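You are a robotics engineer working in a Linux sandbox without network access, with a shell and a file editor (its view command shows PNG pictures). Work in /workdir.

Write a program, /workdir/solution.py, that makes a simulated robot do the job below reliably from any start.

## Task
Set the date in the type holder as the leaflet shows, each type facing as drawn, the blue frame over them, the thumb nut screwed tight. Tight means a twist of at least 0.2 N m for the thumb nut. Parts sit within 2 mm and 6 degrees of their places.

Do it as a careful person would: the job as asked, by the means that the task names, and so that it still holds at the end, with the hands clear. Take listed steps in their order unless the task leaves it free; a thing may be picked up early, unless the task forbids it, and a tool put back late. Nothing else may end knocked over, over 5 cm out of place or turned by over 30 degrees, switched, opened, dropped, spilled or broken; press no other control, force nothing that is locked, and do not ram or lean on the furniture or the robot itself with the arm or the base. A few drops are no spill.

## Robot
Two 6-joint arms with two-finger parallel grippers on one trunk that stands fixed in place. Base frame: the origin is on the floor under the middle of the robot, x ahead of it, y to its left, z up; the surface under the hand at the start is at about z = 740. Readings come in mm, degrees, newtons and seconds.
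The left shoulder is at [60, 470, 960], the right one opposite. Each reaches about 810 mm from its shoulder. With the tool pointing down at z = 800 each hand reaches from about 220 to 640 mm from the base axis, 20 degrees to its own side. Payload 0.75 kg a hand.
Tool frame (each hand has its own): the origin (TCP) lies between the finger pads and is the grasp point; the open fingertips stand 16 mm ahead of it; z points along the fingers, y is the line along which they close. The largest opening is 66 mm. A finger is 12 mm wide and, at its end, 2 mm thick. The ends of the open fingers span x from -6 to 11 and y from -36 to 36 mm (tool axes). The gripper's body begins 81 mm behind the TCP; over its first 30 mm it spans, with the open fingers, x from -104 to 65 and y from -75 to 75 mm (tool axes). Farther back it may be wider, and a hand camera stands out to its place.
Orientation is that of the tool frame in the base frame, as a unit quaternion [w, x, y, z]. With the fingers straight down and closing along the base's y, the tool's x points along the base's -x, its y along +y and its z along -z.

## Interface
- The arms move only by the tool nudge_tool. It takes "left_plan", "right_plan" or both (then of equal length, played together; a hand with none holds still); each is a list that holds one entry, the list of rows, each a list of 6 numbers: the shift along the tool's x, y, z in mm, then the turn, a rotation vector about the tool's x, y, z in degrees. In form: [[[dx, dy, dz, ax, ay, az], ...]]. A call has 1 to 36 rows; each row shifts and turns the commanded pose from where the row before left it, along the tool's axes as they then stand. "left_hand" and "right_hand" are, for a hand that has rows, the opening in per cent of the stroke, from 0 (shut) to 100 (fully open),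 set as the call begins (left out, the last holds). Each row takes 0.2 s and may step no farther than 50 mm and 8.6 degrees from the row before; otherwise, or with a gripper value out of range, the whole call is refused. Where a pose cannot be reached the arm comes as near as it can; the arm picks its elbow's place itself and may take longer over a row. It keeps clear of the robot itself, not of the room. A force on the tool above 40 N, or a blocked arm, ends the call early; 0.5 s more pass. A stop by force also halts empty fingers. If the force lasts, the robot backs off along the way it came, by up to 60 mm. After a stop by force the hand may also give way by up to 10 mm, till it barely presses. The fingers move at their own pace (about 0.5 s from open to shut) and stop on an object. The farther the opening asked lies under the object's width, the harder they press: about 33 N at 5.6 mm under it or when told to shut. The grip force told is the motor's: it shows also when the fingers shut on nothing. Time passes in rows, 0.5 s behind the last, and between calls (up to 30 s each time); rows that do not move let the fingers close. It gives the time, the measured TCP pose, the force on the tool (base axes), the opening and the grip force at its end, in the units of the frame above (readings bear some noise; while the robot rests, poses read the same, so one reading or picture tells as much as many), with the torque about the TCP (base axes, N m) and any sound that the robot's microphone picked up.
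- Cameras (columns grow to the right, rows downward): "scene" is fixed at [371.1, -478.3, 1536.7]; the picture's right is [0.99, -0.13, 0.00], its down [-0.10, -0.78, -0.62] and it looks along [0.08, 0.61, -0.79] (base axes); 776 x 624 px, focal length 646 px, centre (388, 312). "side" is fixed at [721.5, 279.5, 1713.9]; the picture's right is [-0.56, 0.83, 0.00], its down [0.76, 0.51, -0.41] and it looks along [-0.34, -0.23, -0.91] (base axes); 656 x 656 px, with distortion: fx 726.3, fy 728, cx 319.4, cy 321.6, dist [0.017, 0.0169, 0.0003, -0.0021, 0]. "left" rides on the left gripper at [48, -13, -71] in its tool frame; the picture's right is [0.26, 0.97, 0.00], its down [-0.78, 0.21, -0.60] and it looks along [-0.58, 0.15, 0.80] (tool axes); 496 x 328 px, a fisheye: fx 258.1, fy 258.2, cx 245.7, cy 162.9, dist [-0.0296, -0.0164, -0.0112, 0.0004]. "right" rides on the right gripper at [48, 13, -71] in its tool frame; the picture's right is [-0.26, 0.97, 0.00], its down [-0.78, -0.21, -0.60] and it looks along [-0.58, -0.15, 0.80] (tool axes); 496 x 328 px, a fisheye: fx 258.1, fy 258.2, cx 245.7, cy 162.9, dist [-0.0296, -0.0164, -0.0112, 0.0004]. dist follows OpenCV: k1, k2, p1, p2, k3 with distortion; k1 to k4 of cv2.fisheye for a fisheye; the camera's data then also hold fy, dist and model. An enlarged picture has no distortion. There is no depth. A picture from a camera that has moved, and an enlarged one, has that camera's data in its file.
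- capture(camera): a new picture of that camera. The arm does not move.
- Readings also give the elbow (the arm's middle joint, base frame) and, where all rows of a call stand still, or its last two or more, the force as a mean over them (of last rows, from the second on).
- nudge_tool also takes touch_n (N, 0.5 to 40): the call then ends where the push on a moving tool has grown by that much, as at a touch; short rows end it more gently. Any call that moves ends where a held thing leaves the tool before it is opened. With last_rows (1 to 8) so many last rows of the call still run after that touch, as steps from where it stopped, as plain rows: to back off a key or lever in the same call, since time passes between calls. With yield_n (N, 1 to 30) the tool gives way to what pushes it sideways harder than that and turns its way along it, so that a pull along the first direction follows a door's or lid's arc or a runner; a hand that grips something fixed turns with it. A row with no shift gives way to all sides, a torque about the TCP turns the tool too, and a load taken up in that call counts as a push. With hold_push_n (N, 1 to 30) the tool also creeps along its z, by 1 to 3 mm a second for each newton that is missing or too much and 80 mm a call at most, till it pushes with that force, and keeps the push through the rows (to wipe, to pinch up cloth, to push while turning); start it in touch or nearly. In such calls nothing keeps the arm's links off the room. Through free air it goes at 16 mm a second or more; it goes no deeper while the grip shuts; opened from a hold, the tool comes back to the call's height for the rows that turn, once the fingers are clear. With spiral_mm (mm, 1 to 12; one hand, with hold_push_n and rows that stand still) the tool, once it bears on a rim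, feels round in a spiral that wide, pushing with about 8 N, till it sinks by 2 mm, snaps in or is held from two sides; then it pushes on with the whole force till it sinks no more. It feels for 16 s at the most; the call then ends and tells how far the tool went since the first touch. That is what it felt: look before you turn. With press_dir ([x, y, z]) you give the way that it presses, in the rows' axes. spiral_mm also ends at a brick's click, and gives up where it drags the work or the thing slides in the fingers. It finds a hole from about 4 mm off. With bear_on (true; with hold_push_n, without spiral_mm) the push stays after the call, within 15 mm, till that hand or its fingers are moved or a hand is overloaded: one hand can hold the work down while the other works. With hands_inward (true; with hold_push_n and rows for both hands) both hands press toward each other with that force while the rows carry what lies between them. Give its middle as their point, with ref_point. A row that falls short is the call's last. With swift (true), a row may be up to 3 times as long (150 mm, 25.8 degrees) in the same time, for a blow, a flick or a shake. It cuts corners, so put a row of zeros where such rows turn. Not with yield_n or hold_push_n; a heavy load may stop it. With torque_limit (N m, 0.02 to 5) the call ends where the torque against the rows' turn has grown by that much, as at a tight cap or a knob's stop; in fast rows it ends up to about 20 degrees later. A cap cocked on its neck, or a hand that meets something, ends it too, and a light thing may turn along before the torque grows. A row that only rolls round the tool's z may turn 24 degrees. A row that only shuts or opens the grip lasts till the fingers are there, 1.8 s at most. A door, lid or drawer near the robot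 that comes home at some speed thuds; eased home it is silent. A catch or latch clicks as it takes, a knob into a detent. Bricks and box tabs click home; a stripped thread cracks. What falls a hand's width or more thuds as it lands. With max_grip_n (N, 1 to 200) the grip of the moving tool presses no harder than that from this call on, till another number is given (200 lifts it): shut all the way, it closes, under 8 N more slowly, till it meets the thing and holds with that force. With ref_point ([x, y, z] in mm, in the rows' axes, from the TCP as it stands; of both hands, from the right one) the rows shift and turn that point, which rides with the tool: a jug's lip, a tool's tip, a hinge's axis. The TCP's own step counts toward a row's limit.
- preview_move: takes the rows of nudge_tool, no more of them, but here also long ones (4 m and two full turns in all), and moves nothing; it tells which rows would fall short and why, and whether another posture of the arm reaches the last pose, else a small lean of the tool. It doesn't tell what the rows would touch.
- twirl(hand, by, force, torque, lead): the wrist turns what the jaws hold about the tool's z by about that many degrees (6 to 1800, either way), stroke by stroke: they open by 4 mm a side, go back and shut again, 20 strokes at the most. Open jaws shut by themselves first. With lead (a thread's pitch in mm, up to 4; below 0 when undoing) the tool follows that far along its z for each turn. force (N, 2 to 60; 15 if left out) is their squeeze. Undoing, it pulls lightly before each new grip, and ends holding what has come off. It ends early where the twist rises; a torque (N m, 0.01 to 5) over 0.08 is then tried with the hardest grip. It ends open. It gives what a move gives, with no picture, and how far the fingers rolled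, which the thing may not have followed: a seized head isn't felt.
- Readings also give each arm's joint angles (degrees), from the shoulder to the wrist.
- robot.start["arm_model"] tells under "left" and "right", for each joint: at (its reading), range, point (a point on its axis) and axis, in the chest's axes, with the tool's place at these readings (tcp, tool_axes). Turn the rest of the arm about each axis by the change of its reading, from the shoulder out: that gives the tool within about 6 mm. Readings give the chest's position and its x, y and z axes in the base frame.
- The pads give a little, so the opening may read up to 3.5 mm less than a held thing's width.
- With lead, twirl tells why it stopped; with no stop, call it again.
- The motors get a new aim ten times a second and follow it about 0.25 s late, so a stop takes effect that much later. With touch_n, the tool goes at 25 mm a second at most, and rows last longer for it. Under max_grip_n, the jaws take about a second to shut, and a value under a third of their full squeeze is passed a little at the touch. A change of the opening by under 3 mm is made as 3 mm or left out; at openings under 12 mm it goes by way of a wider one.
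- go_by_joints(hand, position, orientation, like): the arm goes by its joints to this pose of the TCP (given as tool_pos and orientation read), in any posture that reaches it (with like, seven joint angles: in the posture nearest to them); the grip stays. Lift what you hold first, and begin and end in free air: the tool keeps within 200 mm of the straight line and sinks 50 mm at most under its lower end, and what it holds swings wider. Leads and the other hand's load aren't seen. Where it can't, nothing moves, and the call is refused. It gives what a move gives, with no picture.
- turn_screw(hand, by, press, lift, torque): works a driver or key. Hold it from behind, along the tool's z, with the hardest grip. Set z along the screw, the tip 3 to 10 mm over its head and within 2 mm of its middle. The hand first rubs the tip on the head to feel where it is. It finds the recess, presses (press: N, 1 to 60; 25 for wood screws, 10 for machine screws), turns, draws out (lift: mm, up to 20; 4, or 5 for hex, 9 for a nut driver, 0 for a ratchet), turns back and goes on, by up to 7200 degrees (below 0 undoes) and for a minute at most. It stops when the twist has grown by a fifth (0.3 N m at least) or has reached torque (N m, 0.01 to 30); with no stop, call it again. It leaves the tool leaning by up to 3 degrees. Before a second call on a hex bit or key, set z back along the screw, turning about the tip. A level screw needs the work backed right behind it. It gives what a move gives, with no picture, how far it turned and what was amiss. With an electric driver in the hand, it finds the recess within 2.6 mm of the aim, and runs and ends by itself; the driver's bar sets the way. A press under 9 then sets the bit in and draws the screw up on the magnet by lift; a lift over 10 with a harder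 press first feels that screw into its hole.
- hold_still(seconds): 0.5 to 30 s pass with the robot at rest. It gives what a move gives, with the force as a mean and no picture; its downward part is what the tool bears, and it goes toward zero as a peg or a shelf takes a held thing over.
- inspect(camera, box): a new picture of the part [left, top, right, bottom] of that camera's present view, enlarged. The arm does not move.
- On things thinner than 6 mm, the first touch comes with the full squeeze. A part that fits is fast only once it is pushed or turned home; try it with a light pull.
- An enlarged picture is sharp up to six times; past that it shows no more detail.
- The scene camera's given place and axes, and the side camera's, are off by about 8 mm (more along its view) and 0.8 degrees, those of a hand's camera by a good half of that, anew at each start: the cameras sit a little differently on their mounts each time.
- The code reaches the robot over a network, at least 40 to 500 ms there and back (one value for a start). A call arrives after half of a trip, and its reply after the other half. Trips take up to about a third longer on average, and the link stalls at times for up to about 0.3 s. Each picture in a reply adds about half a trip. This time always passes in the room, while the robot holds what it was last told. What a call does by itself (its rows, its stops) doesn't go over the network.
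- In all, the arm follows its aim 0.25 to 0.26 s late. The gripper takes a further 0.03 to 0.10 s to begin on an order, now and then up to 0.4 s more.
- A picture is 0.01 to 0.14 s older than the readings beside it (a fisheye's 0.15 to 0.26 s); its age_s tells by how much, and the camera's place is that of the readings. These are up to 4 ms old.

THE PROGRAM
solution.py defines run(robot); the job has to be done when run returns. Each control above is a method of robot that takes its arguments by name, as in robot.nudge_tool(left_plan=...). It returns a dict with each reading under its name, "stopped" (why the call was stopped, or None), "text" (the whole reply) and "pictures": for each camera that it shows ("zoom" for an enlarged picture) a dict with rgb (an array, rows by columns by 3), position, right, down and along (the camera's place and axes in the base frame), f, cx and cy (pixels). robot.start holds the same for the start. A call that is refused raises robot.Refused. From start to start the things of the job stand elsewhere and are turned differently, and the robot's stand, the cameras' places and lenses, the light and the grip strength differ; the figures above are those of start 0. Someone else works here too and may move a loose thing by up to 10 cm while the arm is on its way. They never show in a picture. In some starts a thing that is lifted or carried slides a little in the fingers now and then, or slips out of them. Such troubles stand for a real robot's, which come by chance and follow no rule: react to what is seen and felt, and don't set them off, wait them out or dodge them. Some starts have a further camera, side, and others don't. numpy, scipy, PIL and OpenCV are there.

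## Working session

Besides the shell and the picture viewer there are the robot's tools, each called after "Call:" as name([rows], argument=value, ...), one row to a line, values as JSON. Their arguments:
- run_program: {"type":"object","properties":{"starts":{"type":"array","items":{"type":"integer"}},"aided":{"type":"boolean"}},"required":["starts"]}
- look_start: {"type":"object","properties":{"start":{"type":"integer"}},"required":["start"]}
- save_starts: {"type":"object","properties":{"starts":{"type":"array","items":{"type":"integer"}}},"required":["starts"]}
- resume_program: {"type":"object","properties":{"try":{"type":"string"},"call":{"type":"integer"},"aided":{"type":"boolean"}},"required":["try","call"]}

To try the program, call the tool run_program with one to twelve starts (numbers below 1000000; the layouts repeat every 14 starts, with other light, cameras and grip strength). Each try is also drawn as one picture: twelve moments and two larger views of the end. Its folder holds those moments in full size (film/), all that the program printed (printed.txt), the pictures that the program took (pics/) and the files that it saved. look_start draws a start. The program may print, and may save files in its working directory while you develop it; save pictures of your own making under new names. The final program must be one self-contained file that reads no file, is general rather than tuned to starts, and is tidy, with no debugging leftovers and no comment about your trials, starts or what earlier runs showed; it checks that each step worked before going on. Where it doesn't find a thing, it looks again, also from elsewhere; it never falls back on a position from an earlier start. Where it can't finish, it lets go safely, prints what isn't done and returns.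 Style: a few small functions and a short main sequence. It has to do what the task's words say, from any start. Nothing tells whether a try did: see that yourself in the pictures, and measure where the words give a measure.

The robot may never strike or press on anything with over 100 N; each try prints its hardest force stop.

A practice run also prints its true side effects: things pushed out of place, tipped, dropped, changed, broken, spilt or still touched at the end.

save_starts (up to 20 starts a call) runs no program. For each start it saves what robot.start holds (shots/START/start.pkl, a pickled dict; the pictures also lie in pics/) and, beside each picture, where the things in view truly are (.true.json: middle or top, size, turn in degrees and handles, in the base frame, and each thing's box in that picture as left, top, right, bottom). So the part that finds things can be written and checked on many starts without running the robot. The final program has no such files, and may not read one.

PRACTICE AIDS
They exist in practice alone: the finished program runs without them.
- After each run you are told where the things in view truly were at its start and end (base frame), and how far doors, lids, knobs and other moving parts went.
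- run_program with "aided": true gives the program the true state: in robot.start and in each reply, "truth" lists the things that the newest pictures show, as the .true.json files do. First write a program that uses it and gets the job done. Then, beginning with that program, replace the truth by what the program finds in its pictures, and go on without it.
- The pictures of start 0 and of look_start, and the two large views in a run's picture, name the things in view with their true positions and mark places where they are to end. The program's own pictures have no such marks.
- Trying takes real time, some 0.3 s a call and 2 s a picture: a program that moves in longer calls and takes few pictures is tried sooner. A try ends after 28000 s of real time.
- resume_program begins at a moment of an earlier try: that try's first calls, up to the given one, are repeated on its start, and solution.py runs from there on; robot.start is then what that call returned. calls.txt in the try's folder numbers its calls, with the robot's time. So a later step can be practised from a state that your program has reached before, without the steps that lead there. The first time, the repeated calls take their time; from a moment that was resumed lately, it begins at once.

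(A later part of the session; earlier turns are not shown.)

View /workdir/v/a.png

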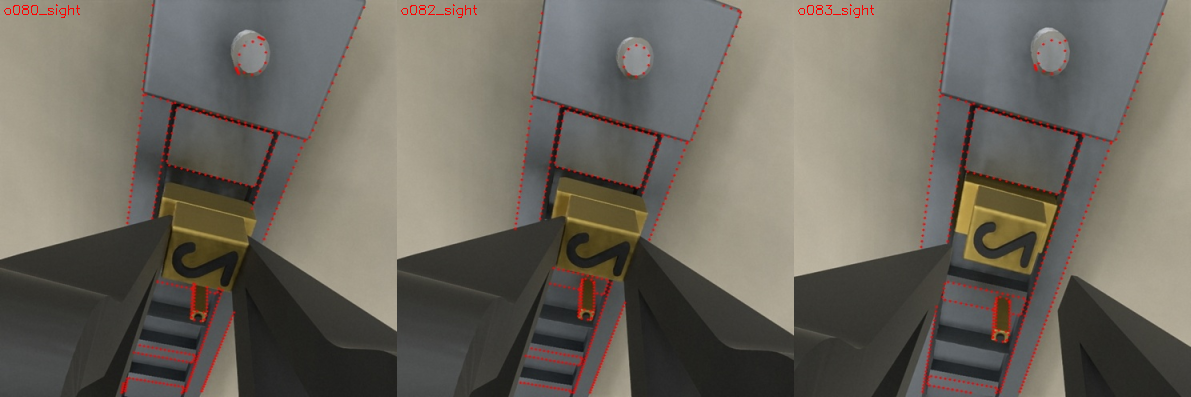

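```bash
cd /workdir/dev; wc -l p[0-9]_*.py; cat p1_geom.py; cat p2_vision.py
```

```text
  312 p1_geom.py
  206 p2_vision.py
  250 p3_arm.py
  224 p4_survey.py
  189 p5_plan.py
  255 p6_work.py
  142 p7_main.py
 1578 total
"""Sets the date 27.12 K in the type holder, lays the blue frame over it and tightens the thumb nut.

Lengths are in mm and angles in degrees; poses are 4 x 4 matrices in the base frame. The fixed cameras
find the parts roughly. Each grasp and each fit is steered by the hand's camera, which matches the
parts' edges to the shapes below. Parts that lie badly or far away are first set down in a better place.
"""
import collections
import contextlib
import functools
import itertools
from typing import NamedTuple

import cv2
import numpy as np
from scipy.spatial import ConvexHull
from scipy.spatial.transform import Rotation

TABLE, REACH_Y = 740.0, 440.0  # the table's height; how far to each side the job's things are put
UP = np.array([0.0, 0.0, 1.0])
# The leaflet's types in the order of its steps: the glyph and its pocket's place along the holder.
DATE = (("2", 44.5), ("7", 26.0), ("1", -1.05), ("2", -19.6), ("K", -44.6))
POCKET_FLOOR, FRAME_SEAT, NUT_SEAT, NUT_START, STUD_TOP, STUD_X = 12.0, 25.0, 30.0, 37.7, 41.3, 88.0
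PITCH, TIGHT = 1.25, 0.33  # the stud's thread; the twist in N m that the nut is given


class Failed(Exception):
    """A step did not work; the message says which."""


# ---------------------------------------------------------------- poses

def turn(x=0.0, y=0.0, z=0.0):
    T = np.eye(4)
    T[:3, :3] = Rotation.from_rotvec([x, y, z], degrees=True).as_matrix()
    return T


def shift(x=0.0, y=0.0, z=0.0):
    T = np.eye(4)
    T[:3, 3] = x, y, z
    return T


def as_pose(v):
    return shift(*v[:3]) @ turn(*v[3:])


def as_vector(T):
    return np.r_[T[:3, 3], Rotation.from_matrix(T[:3, :3]).as_rotvec(degrees=True)]


def carry(T, points):
    """Points (n x 3) moved by a pose, or by each of many poses."""
    return np.asarray(points, float) @ np.swapaxes(T[..., :3, :3], -1, -2) + T[..., None, :3, 3]


def placed(T, point):
    """The pose T with its origin put at a point."""
    return shift(*(point - T[:3, 3])) @ T


def about(point, rotation):
    """A turn about a point."""
    return shift(*point) @ rotation @ shift(*-point)


def swing(a, b):
    """The shortest turn that takes direction a to direction b."""
    axis = np.cross(a, b)
    return turn(*unit(axis) * np.degrees(np.arctan2(norm(axis), np.dot(a, b))))


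def levelled(T, point):
    """The pose turned about a point till the axis nearest to the vertical is vertical."""
    axis = max(np.vstack([T[:3, :3].T, -T[:3, :3].T]), key=lambda way: way[2])
    return about(point, swing(axis, UP)) @ T


def apart(A, B):
    """The distance and the angle between two poses."""
    v = as_vector(inv(A) @ B)
    return norm(v[:3]), norm(v[3:])


def norm(v):
    return np.linalg.norm(v, axis=-1)


def unit(v):
    return v / (norm(v)[..., None] + 1e-12)


inv = np.linalg.inv


# ---------------------------------------------------------------- shapes of the things

def line(*points):
    return list(zip(points, points[1:]))


def rectangle(x0, x1, y0, y1, z):
    return line((x0, y0, z), (x1, y0, z), (x1, y1, z), (x0, y1, z), (x0, y0, z))


def box_edges(x0, x1, y0, y1, z0, z1):
    posts = [((x, y, z0), (x, y, z1)) for x in (x0, x1) for y in (y0, y1)]
    return rectangle(x0, x1, y0, y1, z0) + rectangle(x0, x1, y0, y1, z1) + posts


def box(x0, x1, y0, y1, z0, z1):
    return np.array(list(itertools.product((x0, x1), (y0, y1), (z0, z1))), float)


def arc(x, y, radius, start=0, end=360, steps=16):
    angles = np.radians(np.linspace(start, end, steps + 1))
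    return list(zip(x + radius * np.cos(angles), y + radius * np.sin(angles)))


def ring(x, z, radius, steps=16):
    return [(u, v, z) for u, v in arc(x, 0, radius, steps=steps)]


def along(edges, spacing):
    """Points along straight edges, and the edges' directions there."""
    points, ways = [], []
    for a, b in np.array(edges, float):
        n = max(1, round(norm(b - a) / spacing))
        points += [a + (b - a) * (k + 0.5) / n for k in range(n)]
        ways += [unit(b - a)] * n
    return np.array(points), np.array(ways)


class Shape:
    """Edges that show in pictures, round rods whose outline shows, and convex solids that hide both."""

    def __init__(self, edges, solids, spacing, rods=(), twins=(np.eye(4),)):
        self.points, self.ways = along(edges, spacing)
        self.edges, self.spacing, self.rods, self.twins = np.array(edges, float), spacing, rods, twins
        self.solids = [np.array(s, float) for s in solids]
        self.faces = [np.unique(ConvexHull(s).equations.round(5), axis=0) for s in self.solids]
        self.corners = np.vstack(self.solids)
        self.low, self.high = self.corners.min(0), self.corners.max(0)
        self.middle, self.radius = (self.low + self.high) / 2, norm(self.high - self.low) / 2
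        struts = {tuple(sorted(map(tuple, s[list(pair)]))) for s in self.solids for face in ConvexHull(s).simplices
                  for pair in itertools.combinations(face, 2)}
        self.skin = np.unique(np.vstack([self.corners, along(list(struts), 14 if self.radius < 200 else 100)[0]]), axis=0)

    def distance(self, points):
        """Roughly how far points lie outside the solids."""
        return np.min([(points @ faces[:, :3].T + faces[:, 3]).max(-1) for faces in self.faces], axis=0)

    def hides(self, points, eye):
        hidden = np.zeros(len(points), bool)
        for faces in self.faces:
            start = points @ faces[:, :3].T + faces[:, 3] + 0.25
            slope = (eye - points) @ faces[:, :3].T + 1e-9
            enter = np.where(slope < 0, -start / slope, 0).max(1)
            leave = np.where(slope > 0, -start / slope, 1).min(1)
            hidden |= np.maximum(enter, 0) < np.minimum(leave, 1)
        return hidden

    def seen_from(self, eye):
        """Points on the edges that show from a place, and the edges' directions there."""
        points, ways = self.points, self.ways
        for a, b, radius in self.rods:
            a, b = np.array(a, float), np.array(b, float)
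            side = unit(np.cross(b - a, eye - a)) * radius
            p, w = along([(a + side, b + side), (a - side, b - side)], self.spacing)
            points, ways = np.vstack([points, p]), np.vstack([ways, w])
        shown = ~self.hides(points, eye)
        return points[shown], ways[shown]


def holder_shape():
    """The handle points along -x and the front, with the label, faces -y."""
    dot = (10.3, 14.55, -8.9, -4.2, 20.9, 40.6)
    edges = box_edges(*dot) + box_edges(-104, 104, -24.1, 24.1, 0, 24.5)[8:] + rectangle(-104, 104, -24.1, 24.1, 0)
    solids = [box(*dot), box(-104, 104, -24.1, 24.1, 0, POCKET_FLOOR - 2.5), box(-169, -112, -7, 7, 5, 20)]
    for s in (1, -1):
        edges += rectangle(72.4 * s, 104 * s, -24.1, 24.1, 24.5)
        edges += [((-72.4, y * s, 21), (72.4, y * s, 21)) for y in (16, 24.1)]
        solids += [box(72.4 * s, 104 * s, -24.1, 24.1, 0, 24.5), box(-72.4, 72.4, 16 * s, 24.1 * s, 0, 21)]
    for x0, x1 in ((-71, -54.4), (-34.85, -29.35), (8.7, 16.2), (54.3, 71)):
        edges += rectangle(x0, x1, -14.55, 14.55, 20.9)
        solids.append(box(x0, x1, -14.55, 14.55, 0, 20.9))
    edges += line(*ring(STUD_X, STUD_TOP, 3.1, 10)) + line(*ring(-STUD_X, 36.2, 2.1, 8))
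    solids += [box(85.5, 90.5, -2.5, 2.5, 24, 41), box(-90.5, -85.5, -2.5, 2.5, 24, 35)]
    rods = [((STUD_X, 0, 26), (STUD_X, 0, 39), 4), ((-STUD_X, 0, 26), (-STUD_X, 0, 32), 4),
            ((-120, 0, 12.7), (-160, 0, 12.7), 10.55)]
    return Shape(edges, solids, 2.5, rods)


def type_shape():
    foot, head = (-8, 8, -14, 14, 0, 12.7), (-7.85, 7.85, -9.95, 9.95, 12.7, 28.9)
    return Shape(box_edges(*foot) + box_edges(*head)[4:], [box(*foot), box(*head[:4], 12, 28.9)], 1.5)


def frame_shape():
    edges = []
    for z, s in itertools.product((0, 5), (1, -1)):
        edges += [((-98, 21 * s, z), (98, 21 * s, z)), ((104 * s, -15, z), (104 * s, 15, z)),
                  ((-55, 11.1 * s, z), (55, 11.1 * s, z)), ((55 * s, -11.1, z), (55 * s, 11.1, z))]
    edges += line(*ring(STUD_X, 5, 4.6, 12)) + line(*ring(-STUD_X, 5, 4.6, 12))
    solids = [b for s in (1, -1) for b in (box(55 * s, 104 * s, -21, 21, 0, 5), box(-104, 104, 11.1 * s, 21 * s, 0, 5))]
    return Shape(edges, solids, 2.5, twins=(np.eye(4), turn(z=180)))


def nut_shape():
    angles = np.radians(np.arange(0, 361, 5))
    radii, edges = 14 - 1.3 * np.abs(np.cos(6 * angles)) ** 1.5, []
    for rim, face in ((1, 0), (11, 12)):
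        edges += line(*[(r * np.cos(a), r * np.sin(a), rim) for r, a in zip(radii, angles)]) + line(*ring(0, face, 4.25, 20))
    twins = [turn(z=z) for z in range(0, 360, 30)]
    return Shape(edges, [ring(0, 0, 12.9, 12) + ring(0, 12, 12.9, 12)], 1.2, [((0, 0, 2), (0, 0, 10), 13.8)], twins)


def wooden_shape(*blocks):
    """The solids are a little lower than the blocks, as the fingertips may come down to them."""
    edges = [edge for block in blocks for edge in box_edges(*block)]
    return Shape(edges, [box(*block[:4], -6, block[5] - 2.5) for block in blocks], 4)


def leaflet_shape():
    """A sheet that leans back over its foot; its front faces -y."""
    sheet = [(-210, -96.5, 1), (210, -96.5, 1), (210, 56.5, 265), (-210, 56.5, 265)]
    return Shape(line(*sheet, sheet[0]), [sheet + [(-210, 96.5, 0), (210, 96.5, 0)]], 6)


@functools.cache
def finger_shape(gap):
    """Both fingers in the tool's frame, with the edges of their outline as the hand's camera sees it."""
    edges, solids = [], []
    for s in (1, -1):
        def at(x, y, z):
            return x, s * (gap / 2 + y), z
        edges += line(at(-16.9, 3.86, -24), at(-3, 0, 16), at(6.95, 0, 16)) + line(at(6.95, 1.76, 16), at(13.05, 15.05, -14))
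        solids.append([at(-3, 0, 16), at(6.95, 0, 16), at(-3, 1.76, 16), at(6.95, 1.76, 16),
                       at(-23, 5.5, -42), at(30, 5.5, -42), at(-13, 27.5, -42), at(18.8, 27.5, -42)])
    return Shape(edges, solids, 1.0)


@functools.cache
def hand_shape(gap):
    """The fingers, their carriers, the camera and the gripper's body."""
    carriers = [box(-32, 32, s * gap / 2, s * (gap / 2 + 44), -81, -42) for s in (1, -1)]
    body = [box(28, 70, -36, 36, -110, -62), box(-108, 60, -78, 78, -200, -78)]
    return Shape([((0, 0, 0), (0, 0, 1))], finger_shape(gap).solids + carriers + body, 1.0)


HOLDER, TYPE, FRAME, NUT = holder_shape(), type_shape(), frame_shape(), nut_shape()
BOARD, LEAFLET = wooden_shape((-90, 90, -55, 55, 0, 8)), leaflet_shape()
REST = wooden_shape((-80, 80, -30, 30, 0, 4), (-75, -65, -15, 15, 4, 16), (65, 75, -15, 15, 4, 16))

# The middle lines of the mirrored glyphs on a type's face.
GLYPHS = {
    "1": [[(3, 4), (-0.8, 7), (-0.8, -7)]],
    "2": [arc(0, 3.3, 4, 10, 215) + [(4.1, -7.1), (-4.1, -7.1)]],
    "3": [arc(0, 3.6, 3.5, 30, 270) + arc(0, -3.3, 3.8, 90, 325)],
    "5": [[(-4, 7.1), (3.3, 7.1)] + arc(0.3, -2.8, 4.3, 40, 320)],
    "7": [[(4, 7.1), (-4.4, 7.1), (1, -6.9)]],
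    "K": [[(3.9, 7), (3.9, -7.1)], [(3.9, -1.6), (-4.4, 6.8)], [(0.8, 1), (-4.4, -7.1)]],
}


class Thing:
    def __init__(self, shape, pose, glyph=None):
        self.shape, self.pose, self.glyph = shape, pose, glyph
        self.doubted = False  # whether a hand's camera should have a look at it first

    @property
    def middle(self):
        return carry(self.pose, [self.shape.middle])[0]

    def hides(self, points, eye):
        back = inv(self.pose)
        return self.shape.hides(carry(back, points), carry(back, [eye])[0])


class Step(NamedTuple):
    name: str
    shape: Shape
    glyph: str
    seat: np.ndarray  # the part's pose in the holder's frame; the nut's where the thread begins


STEPS = [Step("type " + glyph, TYPE, glyph, shift(x, 0, POCKET_FLOOR)) for glyph, x in DATE]
STEPS += [Step("frame", FRAME, None, shift(z=FRAME_SEAT)), Step("thumb nut", NUT, None, shift(STUD_X, 0, NUT_START))]
STAND = Thing(Shape([((0, 0, 0), (0, 0, 1))], [box(-300, 208, -700, 700, 0, 840)], 1.0), np.eye(4))  # the robot's own


@functools.cache
def assembly(done):
    """The holder with the parts of that many steps in it."""
    parts = [(HOLDER, np.eye(4))] + [(step.shape, step.seat) for step in STEPS[:done]]
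    edges = np.vstack([carry(pose, shape.edges) for shape, pose in parts])
    return Shape(edges, [carry(pose, solid) for shape, pose in parts for solid in shape.solids], 2.0, HOLDER.rods)


def clearance(shape, poses, things, floor=TABLE):
    """Roughly how far a shape at each of these poses stays from the things and above the floor, up to 30 mm."""
    least = np.minimum(carry(poses, shape.corners)[..., 2].min(1) - floor + 2.5, 30)
    for thing in [STAND, *things]:
        relative = inv(thing.pose) @ poses
        near = shape.distance(carry(inv(relative), [thing.shape.middle])[:, 0]) < thing.shape.radius + least
        if near.any():
            ours = thing.shape.distance(carry(relative[near], shape.skin)).min(1)
            theirs = shape.distance(carry(inv(relative[near]), thing.shape.skin)).min(1)
            least[near] = np.min([least[near], ours, theirs], axis=0)
    return least


# ---------------------------------------------------------------- pictures

class Picture:
    """A picture with its camera's pose (x to the right, y down, z along the view)."""

    def __init__(self, data, pose=None):
        self.rgb, self.f = data["rgb"], float(data["f"])
        self.focal = np.array([self.f, data.get("fy", self.f)])
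        self.centre = np.array([data["cx"], data["cy"]]) - 0.5
        self.size = np.array(self.rgb.shape[1::-1])
        self.fisheye, self.dist = data.get("model") == "fisheye", np.array(data.get("dist", np.zeros(5)), float)
        if pose is None:
            axes = Rotation.from_matrix(np.array([data["right"], data["down"], data["along"]]).T)
            pose = as_pose(np.r_[data["position"], axes.as_rotvec(degrees=True)])
        self.pose = pose
        self.tone = cv2.GaussianBlur(np.sqrt(self.rgb.astype(np.float32) * 255), (0, 0), 0.8)

    @property
    def eye(self):
        return self.pose[:3, 3]

    def pixels(self, points):
        X = (points - self.eye) @ self.pose[:3, :3]
        side, k = norm(X[..., :2]) + 1e-9, self.dist
        if self.fisheye:
            a = np.minimum(np.arctan2(side, X[..., 2]), 1.3)
            r = a * (1 + k[0] * a ** 2 + k[1] * a ** 4 + k[2] * a ** 6 + k[3] * a ** 8)
        else:
            r = np.minimum(side / np.maximum(X[..., 2], 1e-3), 5)
            r = r * (1 + k[0] * np.minimum(r, 1) ** 2 + k[1] * np.minimum(r, 1) ** 4)
        return X[..., :2] * (r / side)[..., None] * self.focal + self.centre

    def ray(self, pixel):
        way = unit(np.r_[(pixel - self.centre) / self.focal, 1])
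        for _ in range(30):
            miss = (pixel - self.pixels(self.eye + self.pose[:3, :3] @ way)) / self.focal
            way = unit(way + np.r_[miss, 0] * 0.8)
        return self.pose[:3, :3] @ way

    def on_level(self, pixel, z):
        ray = self.ray(pixel)
        return self.eye + ray * (z - self.eye[2]) / min(ray[2], -1e-3)

    def shows(self, pixels, border=4):
        return ((pixels > border) & (pixels < self.size - border - 1)).all(-1)

    def scale(self, point):
        """Pixels for each mm at a point."""
        return self.f / norm(point - self.eye)


def sample(image, pixels):
    """The image's values at an array (rows x columns x 2) of pixels."""
    pixels = pixels.astype(np.float32)
    return cv2.remap(image, pixels[..., 0], pixels[..., 1], cv2.INTER_CUBIC, borderMode=cv2.BORDER_REPLICATE)


def outline(picture, shape, pose, blockers=()):
    """The shape's edge points that should show in the picture, their pixels and the edges' normals there."""
    points, ways = shape.seen_from(carry(inv(pose), [picture.eye])[0])
    world = carry(pose, points)
    pixels = picture.pixels(world)
    tangent = picture.pixels(world + 0.1 * ways @ pose[:3, :3].T) - pixels
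    keep = picture.shows(pixels) & (norm(tangent) > 0.015 * picture.scale(world))
    for thing in blockers:
        keep[keep] = ~thing.hides(world[keep], picture.eye)
    return points[keep], pixels[keep], unit(tangent[keep])[:, ::-1] * [-1, 1]


def nearest_edges(picture, pixels, normals, reach):
    """How far along each normal the picture has a clear edge (nan for none)."""
    step = max(0.5, reach / 16)
    offsets = np.arange(-reach - step, reach + 1.5 * step, step)
    lines = pixels[:, None] + offsets[:, None] * normals[:, None]
    profile = sum(sample(picture.tone, lines + k * normals[:, None, ::-1] * [-1, 1]) for k in (-1.5, 0, 1.5)) / 3
    slope = norm(profile[:, 2:] - profile[:, :-2]) / (2 * step)
    before, peak, after, offsets = slope[:, :-2], slope[:, 1:-1], slope[:, 2:], offsets[2:-2]
    merit = np.sqrt(peak) * np.exp(-1.5 * (offsets / reach) ** 2) * ((peak >= before) & (peak > after) & (peak > 2.5))
    best = np.arange(len(pixels)), merit.argmax(1)
    fine = (before - after)[best] / (2 * np.minimum((before - 2 * peak + after)[best], -1e-6))
    return np.where(merit[best] > 0, offsets[best[1]] + step * np.clip(fine, -1, 1), np.nan)


# How far the six numbers of a pose may be off: as they like, with the tilt known, with the whole turn known.
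FREE, LEVEL, PARALLEL = (30, 30, 30, 10, 10, 10), (30, 30, 30, 0.04, 0.04, 10), (30, 30, 30, 0.1, 0.1, 0.1)
NUDGES = np.array([as_pose(v) for v in 0.01 * np.eye(6)])


def fit_edges(picture, shape, pose, blockers, reach, trust=FREE, prior=None):
    """Moves the shape till its edges lie on those of the picture, searching that many pixels wide at first.

    The trust is put in the prior pose, or else the given one. Returns the pose and the share of the edges found.
    """
    first, prior, stiff = pose, pose if prior is None else prior, 1 / np.square(trust)
    for width in np.r_[np.geomspace(reach, 2.5, 6), 2.0, 2.0]:
        points, pixels, normals = outline(picture, shape, pose, blockers)
        if len(points) < 20:
            return first, 0.0
        miss = nearest_edges(picture, pixels, normals, width)
        J = ((picture.pixels(carry(pose @ NUDGES, points)) - pixels) * normals).sum(2).T[np.isfinite(miss)] / 0.01
        miss, step = miss[np.isfinite(miss)], np.zeros(6)
        for _ in range(6):
            weighted = J.T / (1 + ((miss - J @ step) / (0.25 * width)) ** 2)
            step = np.linalg.solve(weighted @ J + np.diag(stiff), weighted @ miss - stiff * as_vector(inv(prior) @ pose))
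        pose = pose @ as_pose(step)
    return pose, np.sum(np.abs(miss - J @ step) < 1.3) / len(points)


def edge_maps(picture, shrink, pad):
    """For each of eight directions, where the shrunken picture has an edge across it."""
    small = cv2.resize(picture.tone, None, fx=1 / shrink, fy=1 / shrink, interpolation=cv2.INTER_AREA)
    gx, gy = cv2.Sobel(small, -1, 1, 0) / 8, cv2.Sobel(small, -1, 0, 1) / 8
    maps = []
    for a in np.arange(8) * np.pi / 8:
        across, slant = norm(gx * np.cos(a) + gy * np.sin(a)), norm(gy * np.cos(a) - gx * np.sin(a))
        edge = np.clip(across - 2 * slant, 0, 8).astype(np.float32)
        maps.append(np.pad(cv2.GaussianBlur(edge, (0, 0), 1.2) - cv2.GaussianBlur(edge, (0, 0), 6), pad))
    return np.array(maps)


def slide_onto_edges(picture, shape, poses, span, blockers=(), keep=3, grain=0.6):
    """Slides each pose up to span mm across the view; returns those that then match the picture's edges best."""
    middle = carry(poses[0], [shape.middle])[0]
    shrink = float(np.clip(picture.scale(middle) * grain, 1, 8))
    n = int(span * picture.scale(middle) / shrink) + 1
    maps, ranked = edge_maps(picture, shrink, n), []
    for pose in poses:
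        points, pixels, normals = (a[::2] for a in outline(picture, shape, pose, blockers))
        if len(points) < 10:
            continue
        bins = np.round(np.arctan2(normals[:, 1], normals[:, 0]) * 8 / np.pi).astype(int) % 8
        cells = np.minimum(((pixels + 0.5) / shrink).astype(int), np.array(maps.shape[:0:-1]) - 2 * n - 1)
        score = sum(maps[k, v:v + 2 * n + 1, u:u + 2 * n + 1] for k, (u, v) in zip(bins, cells))
        v, u = np.unravel_index(score.argmax(), score.shape)
        ranked.append((score[v, u] / np.sqrt(len(points)), pose, points, pixels + shrink * np.array([u - n, v - n])))
    ranked.sort(key=lambda entry: -entry[0])
    return [pose_for_pixels(picture, *entry[1:]) for entry in ranked[:keep]], shrink


def pose_for_pixels(picture, pose, points, pixels):
    """The pose near the given one that puts the points at those pixels."""
    for _ in range(3):
        now = picture.pixels(carry(pose, points))
        J = (picture.pixels(carry(pose @ NUDGES, points)) - now).reshape(6, -1).T / 0.01
        pose = pose @ as_pose(np.linalg.solve(J.T @ J + np.diag([0.01] * 3 + [5.0] * 3), J.T @ (pixels - now).ravel()))
    return pose


def fits(picture, shape, poses, span, blockers=(), keep=3, grain=0.6, trust=FREE, prior=None):
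    """Poses near these that fit the picture, each with the share of its edges that were found, the best first."""
    starts, shrink = slide_onto_edges(picture, shape, poses, span, blockers, keep, grain)
    results = [fit_edges(picture, shape, start, blockers, 3 * shrink + 2, trust, prior) for start in starts]
    return sorted(results, key=lambda fit: -fit[1]) or [(poses[0], 0.0)]


def locate(picture, shape, pose, span, blockers, trust=FREE):
    """Finds a resting shape within about span mm and a few degrees of a pose; returns as fit_edges does."""
    anchor = [np.vstack([outline(picture, shape, pose)[0], shape.middle]).mean(0)]
    middle = carry(pose, anchor)[0]

    def change(fit):
        return np.r_[carry(fit[0], anchor)[0] - middle, as_vector(fit[0] @ inv(pose))[3:]]

    twists = range(-8, 9, 2) if shape.radius > 50 else (-10, 0, 10)
    poses = [shift(*unit(middle - picture.eye) * depth) @ about(middle, turn(z=a)) @ pose
             for depth in np.linspace(-0.7, 0.7, 5) * span for a in twists]
    found, places = fits(picture, shape, poses, span, blockers, 3 if span < 10 else 6, trust=trust, prior=pose), []
    for step in map(change, found[:] if span >= 10 else ()):  # a long slide distorts the view, so it only points the way
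        place = picture.on_level(picture.pixels(middle + step[:3]), middle[2])
        if len(places) < 3 and all(norm(place - other) > 6 for other in places):
            places.append(place)
            guess = shift(*place - middle) @ about(middle, turn(z=step[5])) @ pose
            found.append(locate(picture, shape, guess, 9, blockers, trust))
    return max(found, key=lambda fit: fit[1] - np.sum(np.square(change(fit) / (120, 120, 40, 25, 25, 80))))


def glyph_template(strokes):
    image = np.zeros((76, 56), np.float32)
    cv2.polylines(image, [np.round(np.array(s) * 4 + [27.5, 37.5]).astype(np.int32) for s in strokes], False, 1.0, 10)
    return cv2.GaussianBlur(image, (0, 0), 1.5)


TEMPLATES = {glyph: glyph_template(strokes) for glyph, strokes in GLYPHS.items()}


def read_glyph(picture, pose, blockers=()):
    """The glyph on a type (None if it can't be read), and its pose turned so that the glyph stands along +y."""
    x, y = np.meshgrid((np.arange(56) - 27.5) / 4, (np.arange(76) - 37.5) / 4)
    face = carry(pose, np.c_[x.ravel(), y.ravel(), np.full(x.size, 29.8)])
    pixels = picture.pixels(face)
    if unit(picture.eye - face.mean(0)) @ pose[:3, 2] < 0.3 or not picture.shows(pixels, 0).all():
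        return None, pose
    shown = np.ones(x.size, bool)
    for thing in blockers:
        shown &= ~thing.hides(face, picture.eye)
    if shown.mean() < 0.7:
        return None, pose
    dark = -sample(picture.tone[..., 0], pixels.reshape(76, 56, 2)).ravel()[shown]
    matches = sorted(((np.corrcoef(dark, template.ravel()[::way][shown])[0, 1], glyph, way)
                      for glyph, template in TEMPLATES.items() for way in (1, -1)), reverse=True)
    match, glyph, way = matches[0]
    if not match > max(0.6, matches[1][0] + 0.06):
        return None, pose
    return glyph, pose @ turn(z=90 - 90 * way)
```

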